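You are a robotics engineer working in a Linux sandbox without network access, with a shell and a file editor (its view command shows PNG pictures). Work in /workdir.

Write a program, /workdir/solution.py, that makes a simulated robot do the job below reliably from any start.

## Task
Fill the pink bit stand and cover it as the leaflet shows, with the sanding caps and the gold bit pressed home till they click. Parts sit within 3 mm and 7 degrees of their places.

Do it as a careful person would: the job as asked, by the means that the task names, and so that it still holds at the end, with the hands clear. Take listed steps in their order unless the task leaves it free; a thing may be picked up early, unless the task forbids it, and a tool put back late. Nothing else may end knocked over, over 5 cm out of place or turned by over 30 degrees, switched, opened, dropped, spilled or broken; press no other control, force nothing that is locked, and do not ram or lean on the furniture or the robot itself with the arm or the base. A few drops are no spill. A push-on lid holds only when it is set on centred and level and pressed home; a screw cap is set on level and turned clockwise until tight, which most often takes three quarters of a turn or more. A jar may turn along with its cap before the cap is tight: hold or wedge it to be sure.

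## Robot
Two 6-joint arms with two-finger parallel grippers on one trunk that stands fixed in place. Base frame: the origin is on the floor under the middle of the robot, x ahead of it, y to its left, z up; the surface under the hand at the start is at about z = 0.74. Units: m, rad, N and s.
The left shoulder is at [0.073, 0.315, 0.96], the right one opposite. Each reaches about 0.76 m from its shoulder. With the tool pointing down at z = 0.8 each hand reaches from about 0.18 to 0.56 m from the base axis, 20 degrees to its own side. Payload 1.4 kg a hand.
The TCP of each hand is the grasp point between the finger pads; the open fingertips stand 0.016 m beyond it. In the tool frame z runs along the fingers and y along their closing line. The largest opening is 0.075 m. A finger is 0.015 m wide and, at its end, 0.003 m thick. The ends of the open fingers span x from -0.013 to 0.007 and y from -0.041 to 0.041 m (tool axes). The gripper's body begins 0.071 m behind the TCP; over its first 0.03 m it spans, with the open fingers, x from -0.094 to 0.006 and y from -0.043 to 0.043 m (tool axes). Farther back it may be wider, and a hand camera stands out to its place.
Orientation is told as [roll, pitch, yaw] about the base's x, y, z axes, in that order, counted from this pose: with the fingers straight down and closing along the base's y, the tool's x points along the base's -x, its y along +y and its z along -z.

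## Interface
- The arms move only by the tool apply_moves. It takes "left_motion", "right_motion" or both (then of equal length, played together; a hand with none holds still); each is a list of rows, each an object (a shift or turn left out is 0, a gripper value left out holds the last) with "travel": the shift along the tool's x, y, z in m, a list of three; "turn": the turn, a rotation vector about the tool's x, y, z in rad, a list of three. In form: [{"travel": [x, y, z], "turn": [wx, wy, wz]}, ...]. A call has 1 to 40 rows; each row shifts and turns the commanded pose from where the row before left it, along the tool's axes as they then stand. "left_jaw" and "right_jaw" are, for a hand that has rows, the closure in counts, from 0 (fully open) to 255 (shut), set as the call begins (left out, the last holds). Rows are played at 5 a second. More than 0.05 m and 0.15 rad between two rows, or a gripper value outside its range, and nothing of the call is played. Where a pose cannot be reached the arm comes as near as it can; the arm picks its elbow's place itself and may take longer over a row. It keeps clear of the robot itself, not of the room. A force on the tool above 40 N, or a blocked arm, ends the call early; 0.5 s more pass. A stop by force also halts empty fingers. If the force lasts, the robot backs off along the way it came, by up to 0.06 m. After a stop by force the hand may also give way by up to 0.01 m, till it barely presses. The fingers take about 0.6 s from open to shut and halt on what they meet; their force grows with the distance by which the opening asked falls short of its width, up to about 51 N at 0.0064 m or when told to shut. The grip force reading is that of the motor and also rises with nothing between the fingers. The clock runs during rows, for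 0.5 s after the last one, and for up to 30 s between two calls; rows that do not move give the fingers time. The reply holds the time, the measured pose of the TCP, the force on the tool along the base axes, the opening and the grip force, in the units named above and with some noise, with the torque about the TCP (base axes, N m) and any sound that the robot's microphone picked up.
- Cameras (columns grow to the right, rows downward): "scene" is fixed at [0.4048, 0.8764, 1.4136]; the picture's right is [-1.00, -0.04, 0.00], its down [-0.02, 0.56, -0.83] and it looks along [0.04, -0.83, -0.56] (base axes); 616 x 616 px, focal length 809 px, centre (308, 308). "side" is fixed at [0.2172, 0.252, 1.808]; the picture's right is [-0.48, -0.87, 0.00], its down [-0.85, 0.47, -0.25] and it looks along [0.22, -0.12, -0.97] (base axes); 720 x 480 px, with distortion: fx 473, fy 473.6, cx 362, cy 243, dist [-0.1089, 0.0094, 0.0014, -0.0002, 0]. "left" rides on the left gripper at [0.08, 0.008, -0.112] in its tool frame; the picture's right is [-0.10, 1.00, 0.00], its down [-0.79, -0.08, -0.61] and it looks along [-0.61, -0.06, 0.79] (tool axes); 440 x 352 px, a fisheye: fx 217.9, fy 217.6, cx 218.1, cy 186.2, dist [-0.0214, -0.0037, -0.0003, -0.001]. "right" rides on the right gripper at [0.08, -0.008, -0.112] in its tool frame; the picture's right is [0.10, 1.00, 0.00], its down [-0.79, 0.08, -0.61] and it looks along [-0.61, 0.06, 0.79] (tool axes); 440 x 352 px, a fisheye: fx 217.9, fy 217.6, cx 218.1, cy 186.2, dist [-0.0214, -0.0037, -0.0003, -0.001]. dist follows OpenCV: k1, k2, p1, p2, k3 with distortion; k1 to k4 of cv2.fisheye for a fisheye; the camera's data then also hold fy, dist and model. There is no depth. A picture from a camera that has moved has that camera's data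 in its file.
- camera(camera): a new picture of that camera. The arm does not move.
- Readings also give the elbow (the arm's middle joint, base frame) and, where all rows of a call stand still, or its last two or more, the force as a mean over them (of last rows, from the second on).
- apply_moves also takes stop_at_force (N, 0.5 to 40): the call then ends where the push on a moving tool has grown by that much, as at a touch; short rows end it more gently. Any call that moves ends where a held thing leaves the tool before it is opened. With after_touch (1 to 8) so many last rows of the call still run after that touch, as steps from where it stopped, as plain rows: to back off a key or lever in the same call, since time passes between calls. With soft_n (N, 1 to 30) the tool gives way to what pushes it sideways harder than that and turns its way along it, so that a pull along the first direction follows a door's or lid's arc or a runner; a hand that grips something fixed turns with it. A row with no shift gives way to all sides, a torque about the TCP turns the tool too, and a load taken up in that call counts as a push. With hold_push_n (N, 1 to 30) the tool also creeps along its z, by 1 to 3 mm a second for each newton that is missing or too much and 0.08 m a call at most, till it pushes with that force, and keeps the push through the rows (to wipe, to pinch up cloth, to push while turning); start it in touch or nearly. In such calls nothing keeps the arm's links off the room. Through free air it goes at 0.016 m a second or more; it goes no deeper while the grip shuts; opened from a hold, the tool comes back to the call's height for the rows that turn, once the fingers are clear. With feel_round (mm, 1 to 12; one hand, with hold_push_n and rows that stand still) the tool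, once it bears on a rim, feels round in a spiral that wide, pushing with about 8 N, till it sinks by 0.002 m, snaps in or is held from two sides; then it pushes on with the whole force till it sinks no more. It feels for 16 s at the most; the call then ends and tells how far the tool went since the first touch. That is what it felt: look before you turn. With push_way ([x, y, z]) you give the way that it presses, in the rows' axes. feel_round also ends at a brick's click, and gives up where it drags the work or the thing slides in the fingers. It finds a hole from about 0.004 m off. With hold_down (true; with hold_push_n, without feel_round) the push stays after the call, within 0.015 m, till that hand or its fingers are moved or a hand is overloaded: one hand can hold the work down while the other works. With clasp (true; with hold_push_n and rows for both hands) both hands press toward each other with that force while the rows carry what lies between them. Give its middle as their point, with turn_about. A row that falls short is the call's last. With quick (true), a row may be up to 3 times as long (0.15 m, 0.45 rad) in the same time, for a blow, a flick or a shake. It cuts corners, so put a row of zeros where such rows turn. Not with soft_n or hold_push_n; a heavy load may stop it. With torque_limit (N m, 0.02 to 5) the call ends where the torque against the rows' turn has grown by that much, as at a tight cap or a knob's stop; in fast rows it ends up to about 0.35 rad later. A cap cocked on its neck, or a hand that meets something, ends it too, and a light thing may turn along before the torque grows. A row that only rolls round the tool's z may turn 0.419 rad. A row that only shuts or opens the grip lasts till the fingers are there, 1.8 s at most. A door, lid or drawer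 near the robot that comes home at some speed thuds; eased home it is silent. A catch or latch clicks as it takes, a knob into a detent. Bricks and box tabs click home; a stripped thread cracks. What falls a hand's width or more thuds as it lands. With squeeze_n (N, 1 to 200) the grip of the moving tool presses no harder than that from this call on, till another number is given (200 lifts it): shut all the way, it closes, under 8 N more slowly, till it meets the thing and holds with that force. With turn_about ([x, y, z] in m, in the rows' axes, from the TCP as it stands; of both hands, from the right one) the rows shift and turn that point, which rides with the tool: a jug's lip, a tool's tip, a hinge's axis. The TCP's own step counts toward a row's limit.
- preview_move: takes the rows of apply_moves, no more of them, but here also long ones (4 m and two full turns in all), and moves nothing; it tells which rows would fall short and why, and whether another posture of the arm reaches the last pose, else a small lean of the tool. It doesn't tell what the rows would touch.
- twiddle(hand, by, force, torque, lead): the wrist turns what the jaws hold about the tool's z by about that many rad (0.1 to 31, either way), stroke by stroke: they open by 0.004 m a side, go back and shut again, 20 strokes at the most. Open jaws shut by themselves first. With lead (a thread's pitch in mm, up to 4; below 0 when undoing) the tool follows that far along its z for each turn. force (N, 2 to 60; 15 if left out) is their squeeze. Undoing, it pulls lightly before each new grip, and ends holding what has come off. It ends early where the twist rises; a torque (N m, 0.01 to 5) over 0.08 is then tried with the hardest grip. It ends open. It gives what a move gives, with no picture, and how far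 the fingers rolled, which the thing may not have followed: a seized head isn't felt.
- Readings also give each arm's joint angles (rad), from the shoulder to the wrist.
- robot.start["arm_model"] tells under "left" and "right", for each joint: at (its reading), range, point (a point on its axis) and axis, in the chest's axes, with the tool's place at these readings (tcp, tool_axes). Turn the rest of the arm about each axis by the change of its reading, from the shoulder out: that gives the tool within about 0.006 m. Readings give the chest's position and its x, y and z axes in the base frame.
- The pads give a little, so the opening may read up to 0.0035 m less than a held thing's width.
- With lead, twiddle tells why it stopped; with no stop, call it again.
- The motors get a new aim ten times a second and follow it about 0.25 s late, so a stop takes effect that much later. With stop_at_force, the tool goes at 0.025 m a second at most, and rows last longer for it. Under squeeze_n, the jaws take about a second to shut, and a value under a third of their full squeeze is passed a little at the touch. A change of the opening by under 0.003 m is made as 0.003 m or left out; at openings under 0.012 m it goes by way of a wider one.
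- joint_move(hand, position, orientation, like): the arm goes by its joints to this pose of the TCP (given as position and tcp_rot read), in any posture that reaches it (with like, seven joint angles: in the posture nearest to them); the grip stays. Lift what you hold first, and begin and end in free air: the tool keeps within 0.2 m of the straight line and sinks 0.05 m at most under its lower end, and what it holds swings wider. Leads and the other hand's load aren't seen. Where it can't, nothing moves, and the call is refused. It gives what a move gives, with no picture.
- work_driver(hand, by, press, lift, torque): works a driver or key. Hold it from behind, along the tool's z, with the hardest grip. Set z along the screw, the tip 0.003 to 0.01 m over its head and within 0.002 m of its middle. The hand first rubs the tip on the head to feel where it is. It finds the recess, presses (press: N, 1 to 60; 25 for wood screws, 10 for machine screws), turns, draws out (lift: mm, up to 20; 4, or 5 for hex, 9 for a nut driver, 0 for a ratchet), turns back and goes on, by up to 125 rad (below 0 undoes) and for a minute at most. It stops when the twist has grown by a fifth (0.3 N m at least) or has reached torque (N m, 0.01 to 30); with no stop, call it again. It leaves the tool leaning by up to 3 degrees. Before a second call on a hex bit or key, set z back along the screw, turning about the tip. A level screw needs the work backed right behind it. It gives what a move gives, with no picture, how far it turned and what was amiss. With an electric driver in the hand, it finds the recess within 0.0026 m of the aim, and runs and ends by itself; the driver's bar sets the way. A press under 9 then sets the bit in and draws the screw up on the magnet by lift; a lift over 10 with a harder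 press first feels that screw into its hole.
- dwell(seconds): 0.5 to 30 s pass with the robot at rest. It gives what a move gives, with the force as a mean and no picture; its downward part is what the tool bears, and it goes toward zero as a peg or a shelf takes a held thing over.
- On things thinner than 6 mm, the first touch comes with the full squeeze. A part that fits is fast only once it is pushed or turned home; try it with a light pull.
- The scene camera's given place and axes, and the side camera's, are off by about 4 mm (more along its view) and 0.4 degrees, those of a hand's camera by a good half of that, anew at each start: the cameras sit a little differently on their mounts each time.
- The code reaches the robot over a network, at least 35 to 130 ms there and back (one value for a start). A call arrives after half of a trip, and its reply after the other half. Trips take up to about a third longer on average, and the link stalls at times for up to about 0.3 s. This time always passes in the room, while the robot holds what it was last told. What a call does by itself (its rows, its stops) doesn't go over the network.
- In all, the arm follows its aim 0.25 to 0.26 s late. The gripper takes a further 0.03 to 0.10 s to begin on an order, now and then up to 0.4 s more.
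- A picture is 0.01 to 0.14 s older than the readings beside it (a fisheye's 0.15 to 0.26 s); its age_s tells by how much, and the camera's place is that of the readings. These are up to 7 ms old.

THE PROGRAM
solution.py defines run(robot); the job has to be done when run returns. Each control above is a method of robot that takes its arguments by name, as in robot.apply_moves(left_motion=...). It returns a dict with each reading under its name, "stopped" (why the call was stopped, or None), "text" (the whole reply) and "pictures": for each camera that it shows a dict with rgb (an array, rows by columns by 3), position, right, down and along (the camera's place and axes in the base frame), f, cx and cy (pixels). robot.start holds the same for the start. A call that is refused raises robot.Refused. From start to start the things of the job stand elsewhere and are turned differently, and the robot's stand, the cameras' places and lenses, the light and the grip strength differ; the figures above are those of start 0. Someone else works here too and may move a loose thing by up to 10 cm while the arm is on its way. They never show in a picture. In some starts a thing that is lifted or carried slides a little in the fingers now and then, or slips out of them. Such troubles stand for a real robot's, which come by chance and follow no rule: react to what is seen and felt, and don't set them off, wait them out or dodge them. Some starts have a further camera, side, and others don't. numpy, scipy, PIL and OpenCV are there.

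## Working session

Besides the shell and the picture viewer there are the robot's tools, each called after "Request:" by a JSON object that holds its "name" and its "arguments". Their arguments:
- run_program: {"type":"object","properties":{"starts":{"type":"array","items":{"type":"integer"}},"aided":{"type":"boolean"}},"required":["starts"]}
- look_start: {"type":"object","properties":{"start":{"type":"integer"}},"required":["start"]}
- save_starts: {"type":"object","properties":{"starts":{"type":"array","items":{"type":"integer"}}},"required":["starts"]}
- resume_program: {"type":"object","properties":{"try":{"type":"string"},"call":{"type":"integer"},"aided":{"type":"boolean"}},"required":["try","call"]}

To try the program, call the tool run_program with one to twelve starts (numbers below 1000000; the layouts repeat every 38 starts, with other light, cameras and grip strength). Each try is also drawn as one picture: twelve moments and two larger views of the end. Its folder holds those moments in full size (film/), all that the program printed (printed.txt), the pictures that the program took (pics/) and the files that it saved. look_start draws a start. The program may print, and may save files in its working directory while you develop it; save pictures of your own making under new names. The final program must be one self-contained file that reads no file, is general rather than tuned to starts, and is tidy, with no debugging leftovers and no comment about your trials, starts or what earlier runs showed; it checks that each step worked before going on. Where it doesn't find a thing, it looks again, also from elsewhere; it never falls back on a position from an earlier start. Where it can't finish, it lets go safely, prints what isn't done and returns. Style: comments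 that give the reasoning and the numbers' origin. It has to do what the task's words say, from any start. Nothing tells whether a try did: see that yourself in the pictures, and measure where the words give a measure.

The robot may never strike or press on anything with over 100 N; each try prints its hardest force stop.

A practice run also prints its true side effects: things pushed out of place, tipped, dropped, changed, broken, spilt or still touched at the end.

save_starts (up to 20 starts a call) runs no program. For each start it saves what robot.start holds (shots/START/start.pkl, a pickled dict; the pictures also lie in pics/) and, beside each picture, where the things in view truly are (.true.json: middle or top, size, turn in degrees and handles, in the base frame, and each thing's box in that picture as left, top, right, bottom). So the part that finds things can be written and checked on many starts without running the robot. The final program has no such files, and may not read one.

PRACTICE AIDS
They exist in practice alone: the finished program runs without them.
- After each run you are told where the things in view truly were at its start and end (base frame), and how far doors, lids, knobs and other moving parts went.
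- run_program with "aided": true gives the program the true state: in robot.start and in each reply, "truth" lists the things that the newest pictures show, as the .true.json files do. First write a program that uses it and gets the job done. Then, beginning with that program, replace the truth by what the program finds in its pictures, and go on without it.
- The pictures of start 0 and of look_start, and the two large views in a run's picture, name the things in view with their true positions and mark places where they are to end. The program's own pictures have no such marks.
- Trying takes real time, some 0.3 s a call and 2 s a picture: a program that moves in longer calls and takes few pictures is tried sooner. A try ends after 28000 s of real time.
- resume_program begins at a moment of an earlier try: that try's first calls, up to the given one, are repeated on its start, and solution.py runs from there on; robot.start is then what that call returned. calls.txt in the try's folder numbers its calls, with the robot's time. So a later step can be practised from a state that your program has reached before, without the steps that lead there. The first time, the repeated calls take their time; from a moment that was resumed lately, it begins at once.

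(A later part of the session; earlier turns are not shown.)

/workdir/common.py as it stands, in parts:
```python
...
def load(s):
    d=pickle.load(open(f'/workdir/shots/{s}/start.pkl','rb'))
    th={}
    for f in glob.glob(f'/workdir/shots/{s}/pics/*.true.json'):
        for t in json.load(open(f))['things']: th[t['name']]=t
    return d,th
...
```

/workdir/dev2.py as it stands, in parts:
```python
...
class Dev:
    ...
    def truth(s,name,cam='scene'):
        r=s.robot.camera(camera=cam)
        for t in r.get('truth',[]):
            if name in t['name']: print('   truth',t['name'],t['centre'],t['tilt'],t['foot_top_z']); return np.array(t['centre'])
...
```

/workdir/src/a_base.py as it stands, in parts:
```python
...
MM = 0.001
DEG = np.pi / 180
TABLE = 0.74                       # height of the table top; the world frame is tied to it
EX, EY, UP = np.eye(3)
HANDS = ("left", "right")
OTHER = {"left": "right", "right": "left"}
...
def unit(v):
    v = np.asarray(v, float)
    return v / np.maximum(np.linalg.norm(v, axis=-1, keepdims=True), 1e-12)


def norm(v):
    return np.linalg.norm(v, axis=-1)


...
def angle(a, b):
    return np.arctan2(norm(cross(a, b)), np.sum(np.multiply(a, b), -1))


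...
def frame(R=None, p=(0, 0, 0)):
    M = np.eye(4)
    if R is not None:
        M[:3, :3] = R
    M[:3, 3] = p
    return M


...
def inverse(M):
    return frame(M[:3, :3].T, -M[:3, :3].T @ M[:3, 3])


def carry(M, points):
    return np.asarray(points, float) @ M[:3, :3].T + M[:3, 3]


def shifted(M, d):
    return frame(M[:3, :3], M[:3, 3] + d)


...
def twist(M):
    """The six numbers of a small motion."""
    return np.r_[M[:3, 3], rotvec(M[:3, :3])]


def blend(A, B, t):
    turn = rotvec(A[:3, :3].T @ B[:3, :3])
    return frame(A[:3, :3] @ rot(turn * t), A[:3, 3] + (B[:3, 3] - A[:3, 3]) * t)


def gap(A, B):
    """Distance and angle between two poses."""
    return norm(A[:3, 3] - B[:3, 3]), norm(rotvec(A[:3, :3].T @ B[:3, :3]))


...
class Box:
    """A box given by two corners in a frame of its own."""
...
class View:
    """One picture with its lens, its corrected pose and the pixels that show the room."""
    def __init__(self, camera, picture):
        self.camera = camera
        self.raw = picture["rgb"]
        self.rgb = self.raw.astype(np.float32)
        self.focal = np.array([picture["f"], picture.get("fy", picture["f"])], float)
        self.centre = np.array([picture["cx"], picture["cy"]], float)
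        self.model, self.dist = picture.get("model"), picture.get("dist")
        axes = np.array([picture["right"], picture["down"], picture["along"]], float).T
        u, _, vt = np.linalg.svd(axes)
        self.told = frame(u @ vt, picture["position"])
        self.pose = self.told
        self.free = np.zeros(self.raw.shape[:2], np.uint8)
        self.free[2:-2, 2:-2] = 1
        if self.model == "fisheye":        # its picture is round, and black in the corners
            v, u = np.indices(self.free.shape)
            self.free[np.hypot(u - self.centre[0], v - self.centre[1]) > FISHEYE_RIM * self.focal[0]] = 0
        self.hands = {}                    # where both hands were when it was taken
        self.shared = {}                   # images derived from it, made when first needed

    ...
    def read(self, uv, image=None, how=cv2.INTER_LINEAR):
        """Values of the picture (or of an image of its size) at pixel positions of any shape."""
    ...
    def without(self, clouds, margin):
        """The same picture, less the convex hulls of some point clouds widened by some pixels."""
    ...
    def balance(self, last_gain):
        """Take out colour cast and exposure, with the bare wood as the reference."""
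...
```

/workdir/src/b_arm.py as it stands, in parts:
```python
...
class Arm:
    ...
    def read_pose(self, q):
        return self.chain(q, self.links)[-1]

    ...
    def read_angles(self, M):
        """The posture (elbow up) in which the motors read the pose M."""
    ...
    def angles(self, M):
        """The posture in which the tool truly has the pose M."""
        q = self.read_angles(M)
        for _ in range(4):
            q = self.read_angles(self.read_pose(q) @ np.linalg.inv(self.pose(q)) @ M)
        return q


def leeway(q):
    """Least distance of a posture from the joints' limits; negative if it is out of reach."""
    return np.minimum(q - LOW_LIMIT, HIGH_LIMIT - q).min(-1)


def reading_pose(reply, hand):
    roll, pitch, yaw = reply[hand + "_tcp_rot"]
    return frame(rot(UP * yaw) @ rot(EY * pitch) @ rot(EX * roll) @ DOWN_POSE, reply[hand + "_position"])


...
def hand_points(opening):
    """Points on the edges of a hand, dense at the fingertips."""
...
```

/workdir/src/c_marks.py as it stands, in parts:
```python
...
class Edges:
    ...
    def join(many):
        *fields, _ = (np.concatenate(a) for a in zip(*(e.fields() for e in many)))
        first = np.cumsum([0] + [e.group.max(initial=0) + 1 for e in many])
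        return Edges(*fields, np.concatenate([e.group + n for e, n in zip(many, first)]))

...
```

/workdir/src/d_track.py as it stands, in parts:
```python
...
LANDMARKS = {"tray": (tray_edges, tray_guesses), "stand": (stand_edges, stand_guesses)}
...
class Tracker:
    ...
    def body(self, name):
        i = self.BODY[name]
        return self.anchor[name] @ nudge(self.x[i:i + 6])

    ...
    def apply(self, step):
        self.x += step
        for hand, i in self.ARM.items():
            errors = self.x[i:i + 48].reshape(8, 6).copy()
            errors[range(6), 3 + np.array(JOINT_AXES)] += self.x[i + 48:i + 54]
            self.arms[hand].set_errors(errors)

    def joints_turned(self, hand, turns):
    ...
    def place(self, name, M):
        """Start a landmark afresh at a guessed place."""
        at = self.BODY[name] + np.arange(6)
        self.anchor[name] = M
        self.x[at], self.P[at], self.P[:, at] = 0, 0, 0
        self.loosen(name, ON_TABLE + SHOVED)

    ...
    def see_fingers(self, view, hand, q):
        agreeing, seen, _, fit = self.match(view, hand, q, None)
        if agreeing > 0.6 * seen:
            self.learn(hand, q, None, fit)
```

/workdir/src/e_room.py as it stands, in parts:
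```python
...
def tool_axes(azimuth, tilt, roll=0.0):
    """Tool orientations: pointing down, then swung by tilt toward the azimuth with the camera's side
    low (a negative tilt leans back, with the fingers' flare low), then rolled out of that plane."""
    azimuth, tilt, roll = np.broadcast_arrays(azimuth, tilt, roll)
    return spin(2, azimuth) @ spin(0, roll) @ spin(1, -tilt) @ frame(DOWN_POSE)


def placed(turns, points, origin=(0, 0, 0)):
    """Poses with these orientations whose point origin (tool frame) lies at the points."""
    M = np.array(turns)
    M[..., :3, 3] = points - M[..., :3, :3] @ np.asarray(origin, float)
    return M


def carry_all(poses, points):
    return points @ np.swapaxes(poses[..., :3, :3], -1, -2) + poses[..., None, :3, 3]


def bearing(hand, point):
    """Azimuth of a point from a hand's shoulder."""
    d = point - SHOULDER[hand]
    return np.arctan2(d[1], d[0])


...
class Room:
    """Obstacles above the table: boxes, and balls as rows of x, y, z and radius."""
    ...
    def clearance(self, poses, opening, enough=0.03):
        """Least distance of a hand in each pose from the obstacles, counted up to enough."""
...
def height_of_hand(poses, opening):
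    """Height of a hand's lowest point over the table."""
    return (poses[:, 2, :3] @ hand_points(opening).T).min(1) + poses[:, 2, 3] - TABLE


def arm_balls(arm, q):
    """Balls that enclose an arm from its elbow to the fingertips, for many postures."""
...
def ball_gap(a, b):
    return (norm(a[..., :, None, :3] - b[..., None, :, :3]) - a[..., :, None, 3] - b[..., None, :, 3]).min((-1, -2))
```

```bash
cd /workdir; cat > src/f_rig.py <<'E'
from e_room import *


# ---------------------------------------------------------------- moving and looking

class Setback(Exception):
    """A step did not work; the job takes stock and tries again."""


NO_LOAD = np.zeros((0, 4))
# Out at the side, where a hand is in nobody's way.
PARKED = {hand: placed(tool_axes(side * 10 * DEG, 20 * DEG), np.array([0.25, side * 0.44, 0.96]))
          for hand, side in (("left", 1), ("right", -1))}
TRAVEL_ROOM = 0.02                 # the tool cuts corners by about this much at full speed


def hand_clouds(pose, opening):
    """A hand as convex pieces: each finger in two (its flare is hollow), then the boxes."""
    points = hand_points(opening)
    fingers, boxes = points[:-27 * len(HAND_BOXES)], points[-27 * len(HAND_BOXES):]
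    pieces = [fingers[(side * fingers[:, 1] > 0) & part]
              for side in (-1, 1) for part in (fingers[:, 2] > -0.034, fingers[:, 2] < -0.03)]
    return [carry(pose, p) for p in pieces + np.split(boxes, len(HAND_BOXES))]


def ball_cloud(balls):
    corners = unit(np.array(np.meshgrid(*[(-1, 0, 1)] * 3)).reshape(3, -1).T)
    return (balls[:, None, :3] + balls[:, None, 3:] * corners).reshape(-1, 3)


class Rig:
    """Both arms. Poses are true ones, in the world's frame; only the rows go by the motors' readings."""

    def __init__(self, robot):
        self.robot, self.reply = robot, robot.start
        self.tracker = Tracker()
        self.arms = self.tracker.arms
        self.aim = {hand: reading_pose(self.reply, hand) for hand in HANDS}     # what is commanded
        self.q = {hand: self.arms[hand].read_angles(self.aim[hand]) for hand in HANDS}
        self.gain = {hand: np.ones(3) for hand in HANDS}
        for hand in HANDS:
            self.arms[hand].mount = inverse(self.aim[hand]) @ View(hand, robot.start["pictures"][hand]).told
        self.tracker.apply(0)

    def pose(self, hand):
        return self.arms[hand].pose(self.q[hand])

    def opening(self, hand):
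        return max(round(self.reply[hand + "_opening"], 4), 1e-4)

    def play(self, hand, postures, hold=1, jaw=None, **options):
        """Command the postures, one to a row, and stay at the last one for some more rows."""
        poses = list(self.arms[hand].read_pose(np.array(postures))) if len(postures) else []
        poses += (poses or [self.aim[hand]])[-1:] * hold
        if jaw is not None:
            options[hand + "_jaw"] = int(round(255 * (1 - min(jaw / WIDE_OPEN, 1))))
        for first in range(0, len(poses), 40):
            chain = [self.aim[hand]] + poses[first:first + 40]
            steps = [twist(inverse(a) @ b) for a, b in zip(chain, chain[1:])]
            rows = [{"travel": s[:3].tolist(), "turn": s[3:].tolist()} for s in steps]
            try:
                self.reply = self.robot.apply_moves(**{hand + "_motion": rows}, **options)
            except self.robot.Refused as refusal:
                raise Setback(f"a move was refused: {refusal}")
            self.aim[hand] = chain[-1]
            for h in HANDS:
                q = self.arms[h].read_angles(reading_pose(self.reply, h))
                self.tracker.joints_turned(h, q - self.q[h])
                self.q[h] = q
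            trouble = self.reply["stopped"] or ("out of reach" in self.reply["text"] and "out of reach")
            if trouble:                      # the robot then goes on from where it is
                self.aim[hand] = reading_pose(self.reply, hand)
                raise Setback(f"the {hand} arm stopped: {trouble}")

    def heard(self, sound):
        return any(line.startswith("heard") and sound in line for line in self.reply["text"].splitlines())

    def jaws(self, hand, opening, **options):
        self.play(hand, [], hold=3, jaw=opening, **options)

    def follow(self, hand, path, pace=0.04, **options):
        """Play a finely drawn path, slowly at both ends. What the command is ahead of the arm (its
        sag and friction) is kept, so that the tool does not jump at the start."""
        arm = self.arms[hand]
        path = path + arm.read_angles(self.aim[hand]) - self.q[hand] * 1.0
        poses = arm.read_pose(path)
        # A row may hold 0.05 m and 0.15 rad, so a radian counts as a third of a metre.
        way = np.cumsum([0] + [max(d, a / 3) for d, a in map(gap, poses, poses[1:])])
        marks = [0]
        while marks[-1] < way[-1] or len(marks) < 2:
            marks.append(marks[-1] + min(pace, 0.01 + 0.8 * marks[-1], 0.005 + 0.6 * (way[-1] - marks[-1])))
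        self.play(hand, np.stack([np.interp(marks[1:], way, joint) for joint in path.T], 1), **options)

    def straight(self, hand, start, goal):
        """Postures along the straight line between two poses."""
        d, a = gap(start, goal)
        steps = np.linspace(0, 1, int(max(d / 0.01, a / 0.05)) + 2)
        return self.arms[hand].angles(np.array([blend(start, goal, t) for t in steps]))

    def line(self, hand, goal, pace=0.02, **options):
        """Go straight to a place. The tool keeps its own orientation, which the soft wrist gives it."""
        path = self.straight(hand, self.pose(hand), frame(self.pose(hand)[:3, :3], goal))
        if leeway(path).min() < 0:
            raise Setback("a straight move is out of reach")
        self.follow(hand, path, pace, **options)

    def settle(self, hand, goal, origin=np.zeros(3), within=0.7 * MM, tries=4):
        """Correct until a point of the tool is at the goal; returns what is still missing. Friction
        leaves some 0.6 mm at random after each move, so a full correction would only chase that."""
        for left in range(tries, -1, -1):
            miss = goal - carry(self.pose(hand), origin)
            if norm(miss) < within or not left:
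                return miss
            step = 0.8 * miss * min(1, 0.012 / norm(miss))
            self.play(hand, [self.arms[hand].read_angles(shifted(self.aim[hand], step))], hold=0)

    def room_for(self, hand, postures, room, opening, load=NO_LOAD):
        """Least distance of the hand and its load (balls in the tool's frame) from anything."""
        poses = self.arms[hand].pose(postures)
        other = arm_balls(self.arms[OTHER[hand]], self.q[OTHER[hand]])
        least = [room.clearance(poses, opening), height_of_hand(poses, opening),
                 ball_gap(arm_balls(self.arms[hand], postures), other)]
        if len(load):
            centres = carry_all(poses, load[:, :3])
            least.append((np.minimum(room.distance(centres), centres[..., 2] - TABLE) - load[:, 3]).min(1))
        return np.min(least, 0)

    def travel(self, hand, goal, room, load=NO_LOAD, jaw=None):
        """Go to a pose by the joints: directly if that is clear, else over the top or by the side."""
        arm, start = self.arms[hand], self.pose(hand)
        opening = round(max(self.opening(hand), jaw or 0), 3)
        routes = []
        for via in ([], [arm.angles(PARKED[hand])]):
            for lift in (0, 0.03, 0.06, 0.1, 0.15):
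                up, down = (self.straight(hand, M, shifted(M, UP * max(min(lift, 0.98 - M[2, 3]), 0)))
                            for M in (start, goal))
                up, down = (leg[:max(np.cumprod(leeway(leg) > 0.02).sum(), 1)] for leg in (up, down))
                corners = [up[-1], *via, down[-1]]
                legs = [np.linspace(a, b, int(np.abs(b - a).max() / 0.04) + 2) for a, b in zip(corners, corners[1:])]
                path = np.concatenate([up, *legs, down[::-1]])
                clear = self.room_for(hand, path, room, opening, load)
                way = np.r_[0, np.cumsum(norm(np.diff(arm.pose(path)[:, :3, 3], axis=0)))]
                wanted = np.minimum(np.minimum(clear[0] + way / 4, clear[-1] + (way[-1] - way) / 4), TRAVEL_ROOM)
                routes.append(((clear - wanted).min() - 0.02 * len(via), path))
                if (clear - wanted).min() > -2 * MM:
                    return self.follow(hand, path, jaw=jaw, hold=2)
        short, path = max(routes, key=lambda route: route[0])
        if short < -0.8 * TRAVEL_ROOM:
            raise Setback("no clear way for the " + hand + " hand")
        self.follow(hand, path, pace=0.02, jaw=jaw, hold=2)

    def viewpoints(self, hand, target, room, distances):
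        """Clear poses from which a hand's camera sees a point above its fingers: (poses, sight lines)."""
        arm = self.arms[hand]
        azimuth, tilt, distance = (a.ravel() for a in np.meshgrid(
            bearing(hand, target) + np.arange(-120, 121, 15) * DEG, np.arange(-35, 61, 12) * DEG, distances))
        # The nearer the point, the higher in the picture it has to be for the fingers to pass over it.
        rise = np.interp(distance, (0.13, 0.2), (36 * DEG, 22 * DEG))
        sight = np.stack([0 * rise, -np.sin(rise), np.cos(rise)], 1) * distance[:, None] @ arm.true_mount[:3, :3].T
        turns = tool_axes(azimuth, tilt)
        sight = np.einsum("nij,nj->ni", turns[:, :3, :3], sight)
        poses = placed(turns, target - sight, arm.true_mount[:3, 3])
        q = arm.angles(poses)
        good = (leeway(q) > 0.12) & (poses[:, 0, 3] > 0.2)
        good[good] = self.room_for(hand, q[good], room, round(self.opening(hand), 3)) > 0.022
        return poses[good], sight[good]

    def look(self, hand, covers=()):
        """Take a picture and learn from it. covers are clouds of things that hide the landmarks."""
        view = View(hand, self.robot.camera(camera=hand)["pictures"][hand])
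        tracker, q, other = self.tracker, self.q[hand], OTHER[hand]
        view.pose = tracker.camera(hand, q)
        if self.opening(hand) > WIDE_OPEN - MM:
            tracker.see_fingers(view, hand, q)
            view.pose = tracker.camera(hand, q)
        view = view.without(hand_clouds(self.pose(hand), self.opening(hand))[:6], 1)
        links = arm_balls(self.arms[other], self.q[other])[:6]
        rough = view.without(hand_clouds(self.pose(other), self.opening(other)) + [ball_cloud(links)], 4)
        self.gain[hand] = rough.balance(self.gain[hand])
        view.rgb = rough.rgb
        rough = rough.without(covers, 2)
        view.marks = [name for name in LANDMARKS if tracker.follow(rough, hand, q, name)]
        view.pose = tracker.camera(hand, q)
        return view.without(hand_clouds(self.pose(other), self.opening(other)) + [ball_cloud(links)], 2)
E
python - <<'E'
s=open('/workdir/src/f_rig.py').read()
s=s.replace("path + arm.read_angles(self.aim[hand]) - self.q[hand] * 1.0","path + arm.read_angles(self.aim[hand]) - self.q[hand]")
open('/workdir/src/f_rig.py','w').write(s)
s=open('/workdir/src/a_base.py').read()
s=s.replace("        self.hands = {}                    # where both hands were when it was taken\n","        self.marks = []                    # the landmarks that gave its pose\n")
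open('/workdir/src/a_base.py','w').write(s)
E
cat > solution.py <<'E'
import sys,pickle,time; sys.path.insert(0,'/workdir/src')
from f_rig import *
FOG=Room([Box((0.3,-0.6,0),(0.8,0.6,0.80)),Box((0.38,-0.5,0),(0.8,-0.06,0.855)),Box((0.67,-0.6,0),(0.9,0.6,1.1))])
def run(robot):
    rig=Rig(robot); V=[]; truth={}
    cam=robot.camera
    def camera(camera):
        r=cam(camera=camera)
        for t in r.get('truth',[]): truth[t['name']]=t
        return r
    class R: pass
    r=R(); r.camera=camera; r.apply_moves=robot.apply_moves; r.Refused=robot.Refused; rig.robot=r
    def see(hand,target,az,el,dist,jaw=None):
        target=np.array(target); a=bearing(hand,target)+az*DEG
        want=np.array([np.cos(a)*np.cos(el*DEG),np.sin(a)*np.cos(el*DEG),-np.sin(el*DEG)])
        poses,sight=rig.viewpoints(hand,target,FOG,(dist,dist*1.15,dist*1.3))
        i=np.argmin(angle(sight,want)+2*np.log(norm(sight)))
        rig.travel(hand,poses[i],FOG,jaw=jaw); v=rig.look(hand); v.rgb=None; v.gain=rig.gain[hand]; v.shared={}; v.q=rig.q[hand]; v.opening=rig.opening(hand); V.append(v)
        if len(v.marks)<1: print('no marks',len(V)-1)
    try:
        for h in HANDS: rig.travel(h,PARKED[h],FOG)
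        see('left',(0.48,0.14,0.75),0,58,0.32); see('left',(0.48,0.05,0.75),-25,65,0.28)
        t=rig.tracker.body('tray')[:3,3]+UP*0.015
        for az,el,d in ((-70,45,0.2),(-20,85,0.19),(0,42,0.17),(45,60,0.19),(85,45,0.2)): see('left',t+(0.03*EX if el>80 else 0),az,el,d,0.004)
        rig.travel('left',PARKED['left'],FOG)
        see('right',(0.48,-0.12,0.75),0,58,0.32); see('right',(0.48,0.0,0.75),10,62,0.26)
        see('right',t,10,48,0.2,0.004)
        for az,el,d in ((-50,45,0.24),(0,80,0.25),(50,45,0.24)): see('right',(0.52,-0.27,0.79),az,el,d)
        rig.travel('right',PARKED['right'],FOG)
    except Setback as e: print('SETBACK',e)
    print(rig.reply['time_s'],time.process_time(),[''.join(m[0] for m in v.marks) for v in V])
    pickle.dump((V,truth,rig.tracker),open('survey.pkl','wb'))
E
```

```text
(no output)
```

Request:
{"name": "run_program", "arguments": {"starts": [1,2], "aided": true}}

```text
start 1: the program ran to its end; ended at 64 s after 30 calls; force stops 0; side effects: none; picture: runs/014_start1/film.png
truly, at the start (base frame, m): bit stand middle [0.509, -0.175, 0.765], turned -2.0 degrees; orange polisher middle [0.573, -0.046, 0.746], turned -61.0 degrees; blue polisher middle [0.572, 0.138, 0.769], turned -90.0 degrees; green polisher middle [0.457, 0.187, 0.746], turned -56.0 degrees; yellow polisher middle [0.534, 0.165, 0.746], turned 88.0 degrees; pink polisher middle [0.572, 0.042, 0.769], turned -90.0 degrees; white polisher middle [0.608, 0.077, 0.747], turned 50.0 degrees; small mandrel middle [0.572, 0.074, 0.765], turned -90.0 degrees; medium mandrel middle [0.459, 0.063, 0.752], turned 109.0 degrees; large mandrel middle [0.467, 0.091, 0.754], turned 145.0 degrees; purple brush bit middle [0.502, 0.011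, 0.746], turned 104.0 degrees; red felt bit middle [0.631, 0.133, 0.746], turned 34.0 degrees; drill handpiece middle [0.635, -0.307, 0.799], turned -85.0 degrees; clear dust cover middle [0.545, -0.413, 0.783], turned -106.0 degrees; small sanding cap middle [0.475, 0.01, 0.745], turned -59.0 degrees; medium sanding cap middle [0.472, 0.13, 0.755], turned -90.0 degrees
truly, at the end (base frame, m): bit stand middle [0.509, -0.175, 0.765], turned -2.0 degrees; orange polisher middle [0.573, -0.046, 0.746], turned -61.0 degrees; blue polisher middle [0.572, 0.138, 0.769], turned -90.0 degrees; green polisher middle [0.457, 0.187, 0.746], turned -56.0 degrees; yellow polisher middle [0.534, 0.165, 0.746], turned 88.0 degrees; pink polisher middle [0.572, 0.042, 0.769], turned -90.0 degrees; white polisher middle [0.608, 0.077, 0.747], turned 50.0 degrees; small mandrel middle [0.572, 0.074, 0.765], turned -90.0 degrees; medium mandrel middle [0.459, 0.063, 0.752], turned 109.0 degrees; large mandrel middle [0.467, 0.091, 0.754], turned 145.0 degrees; purple brush bit middle [0.502, 0.011, 0.746], turned 104.0 degrees; red felt bit middle [0.631, 0.133, 0.746], turned 34.0 degrees; drill handpiece middle [0.635, -0.307, 0.799], turned -85.0 degrees; clear dust cover middle [0.545, -0.413, 0.783], turned -106.0 degrees; small sanding cap middle [0.475, 0.01, 0.745], turned -59.0 degrees; medium sanding cap middle [0.472, 0.13, 0.755], turned -90.0 degrees
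64.0 1.60607007 ['ts', 'ts', 'ts', 't', 'ts', 't', 't', 'ts', 'ts', 't', 's', 's', 'ts']

start 2: the program ran to its end; ended at 60 s after 30 calls; force stops 0; side effects: none; picture: runs/014_start2/film.png
truly, at the start (base frame, m): bit stand middle [0.461, -0.027, 0.765], turned -139.0 degrees; orange polisher middle [0.56, 0.188, 0.747], turned 136.0 degrees; blue polisher middle [0.522, 0.238, 0.769], turned -90.0 degrees; green polisher middle [0.494, 0.178, 0.768], turned 108.0 degrees; yellow polisher middle [0.49, 0.206, 0.767], turned -90.0 degrees; pink polisher middle [0.522, 0.142, 0.769], turned -90.0 degrees; white polisher middle [0.458, 0.238, 0.767], turned -90.0 degrees; small mandrel middle [0.522, 0.174, 0.765], turned -90.0 degrees; medium mandrel middle [0.426, 0.262, 0.754], turned 81.0 degrees; large mandrel middle [0.591, 0.167, 0.748], turned -137.0 degrees; purple brush bit middle [0.522, 0.206, 0.767], turned -90.0 degrees; red felt bit middle [0.562, 0.227, 0.746], turned 175.0 degrees; drill handpiece middle [0.579, -0.226, 0.799], turned -87.0 degrees; clear dust cover middle [0.431, -0.345, 0.782], turned 61.0 degrees; small sanding cap middle [0.422, 0.15, 0.753], turned -90.0 degrees; medium sanding cap middle [0.617, 0.186, 0.746], turned 58.0 degrees
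truly, at the end (base frame, m): bit stand middle [0.461, -0.027, 0.765], turned -139.0 degrees; orange polisher middle [0.56, 0.188, 0.747], turned 136.0 degrees; blue polisher middle [0.522, 0.238, 0.769], turned -90.0 degrees; green polisher middle [0.494, 0.178, 0.768], turned 108.0 degrees; yellow polisher middle [0.49, 0.206, 0.767], turned -90.0 degrees; pink polisher middle [0.522, 0.142, 0.769], turned -90.0 degrees; white polisher middle [0.458, 0.238, 0.767], turned -90.0 degrees; small mandrel middle [0.522, 0.174, 0.765], turned -90.0 degrees; medium mandrel middle [0.426, 0.262, 0.754], turned 81.0 degrees; large mandrel middle [0.591, 0.167, 0.748], turned -137.0 degrees; purple brush bit middle [0.522, 0.206, 0.767], turned -90.0 degrees; red felt bit middle [0.562, 0.227, 0.746], turned 175.0 degrees; drill handpiece middle [0.579, -0.226, 0.799], turned -87.0 degrees; clear dust cover middle [0.431, -0.345, 0.782], turned 61.0 degrees; small sanding cap middle [0.422, 0.15, 0.753], turned -90.0 degrees; medium sanding cap middle [0.617, 0.186, 0.746], turned 58.0 degrees
no marks 10
no marks 11
60.0 1.82463476 ['ts', 'ts', 'ts', 't', 'ts', 'ts', 't', 'ts', 'ts', 'ts', '', '', 'ts']
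```

```bash
cd /workdir; cat > sv.py <<'E'
import sys,pickle,glob; sys.path.insert(0,'/workdir/src')
from f_rig import *
np.set_printoptions(precision=2,suppress=True,linewidth=170)
def survey(s):
    V,truth,T=pickle.load(open(sorted(glob.glob(f'/workdir/runs/*_start{s}/survey.pkl'))[-1],'rb'))
    for v in V: v.rgb=v.raw.astype(np.float32)*v.gain.astype(np.float32)
    return V,truth,T
def show(v,mask=True):
    im=np.clip(v.rgb*1.15,0,255)[...,::-1].astype(np.uint8).copy()
    if mask: cv2.drawContours(im,cv2.findContours(v.free,cv2.RETR_LIST,cv2.CHAIN_APPROX_NONE)[0],-1,(0,255,0),1)
    return im
def sheet(ims,cols,out='view/a.png',scale=1):
    ims=list(ims)
    while len(ims)%cols: ims.append(ims[0]*0)
    cv2.imwrite(out,cv2.resize(np.vstack([np.hstack(ims[i:i+cols]) for i in range(0,len(ims),cols)]),None,fx=scale,fy=scale,interpolation=cv2.INTER_CUBIC))
if __name__=='__main__':
    V,truth,T=survey(sys.argv[1]); sheet([show(v) for v in V[1:]],4)
E
python sv.py 2
```

```text
(no output)
```

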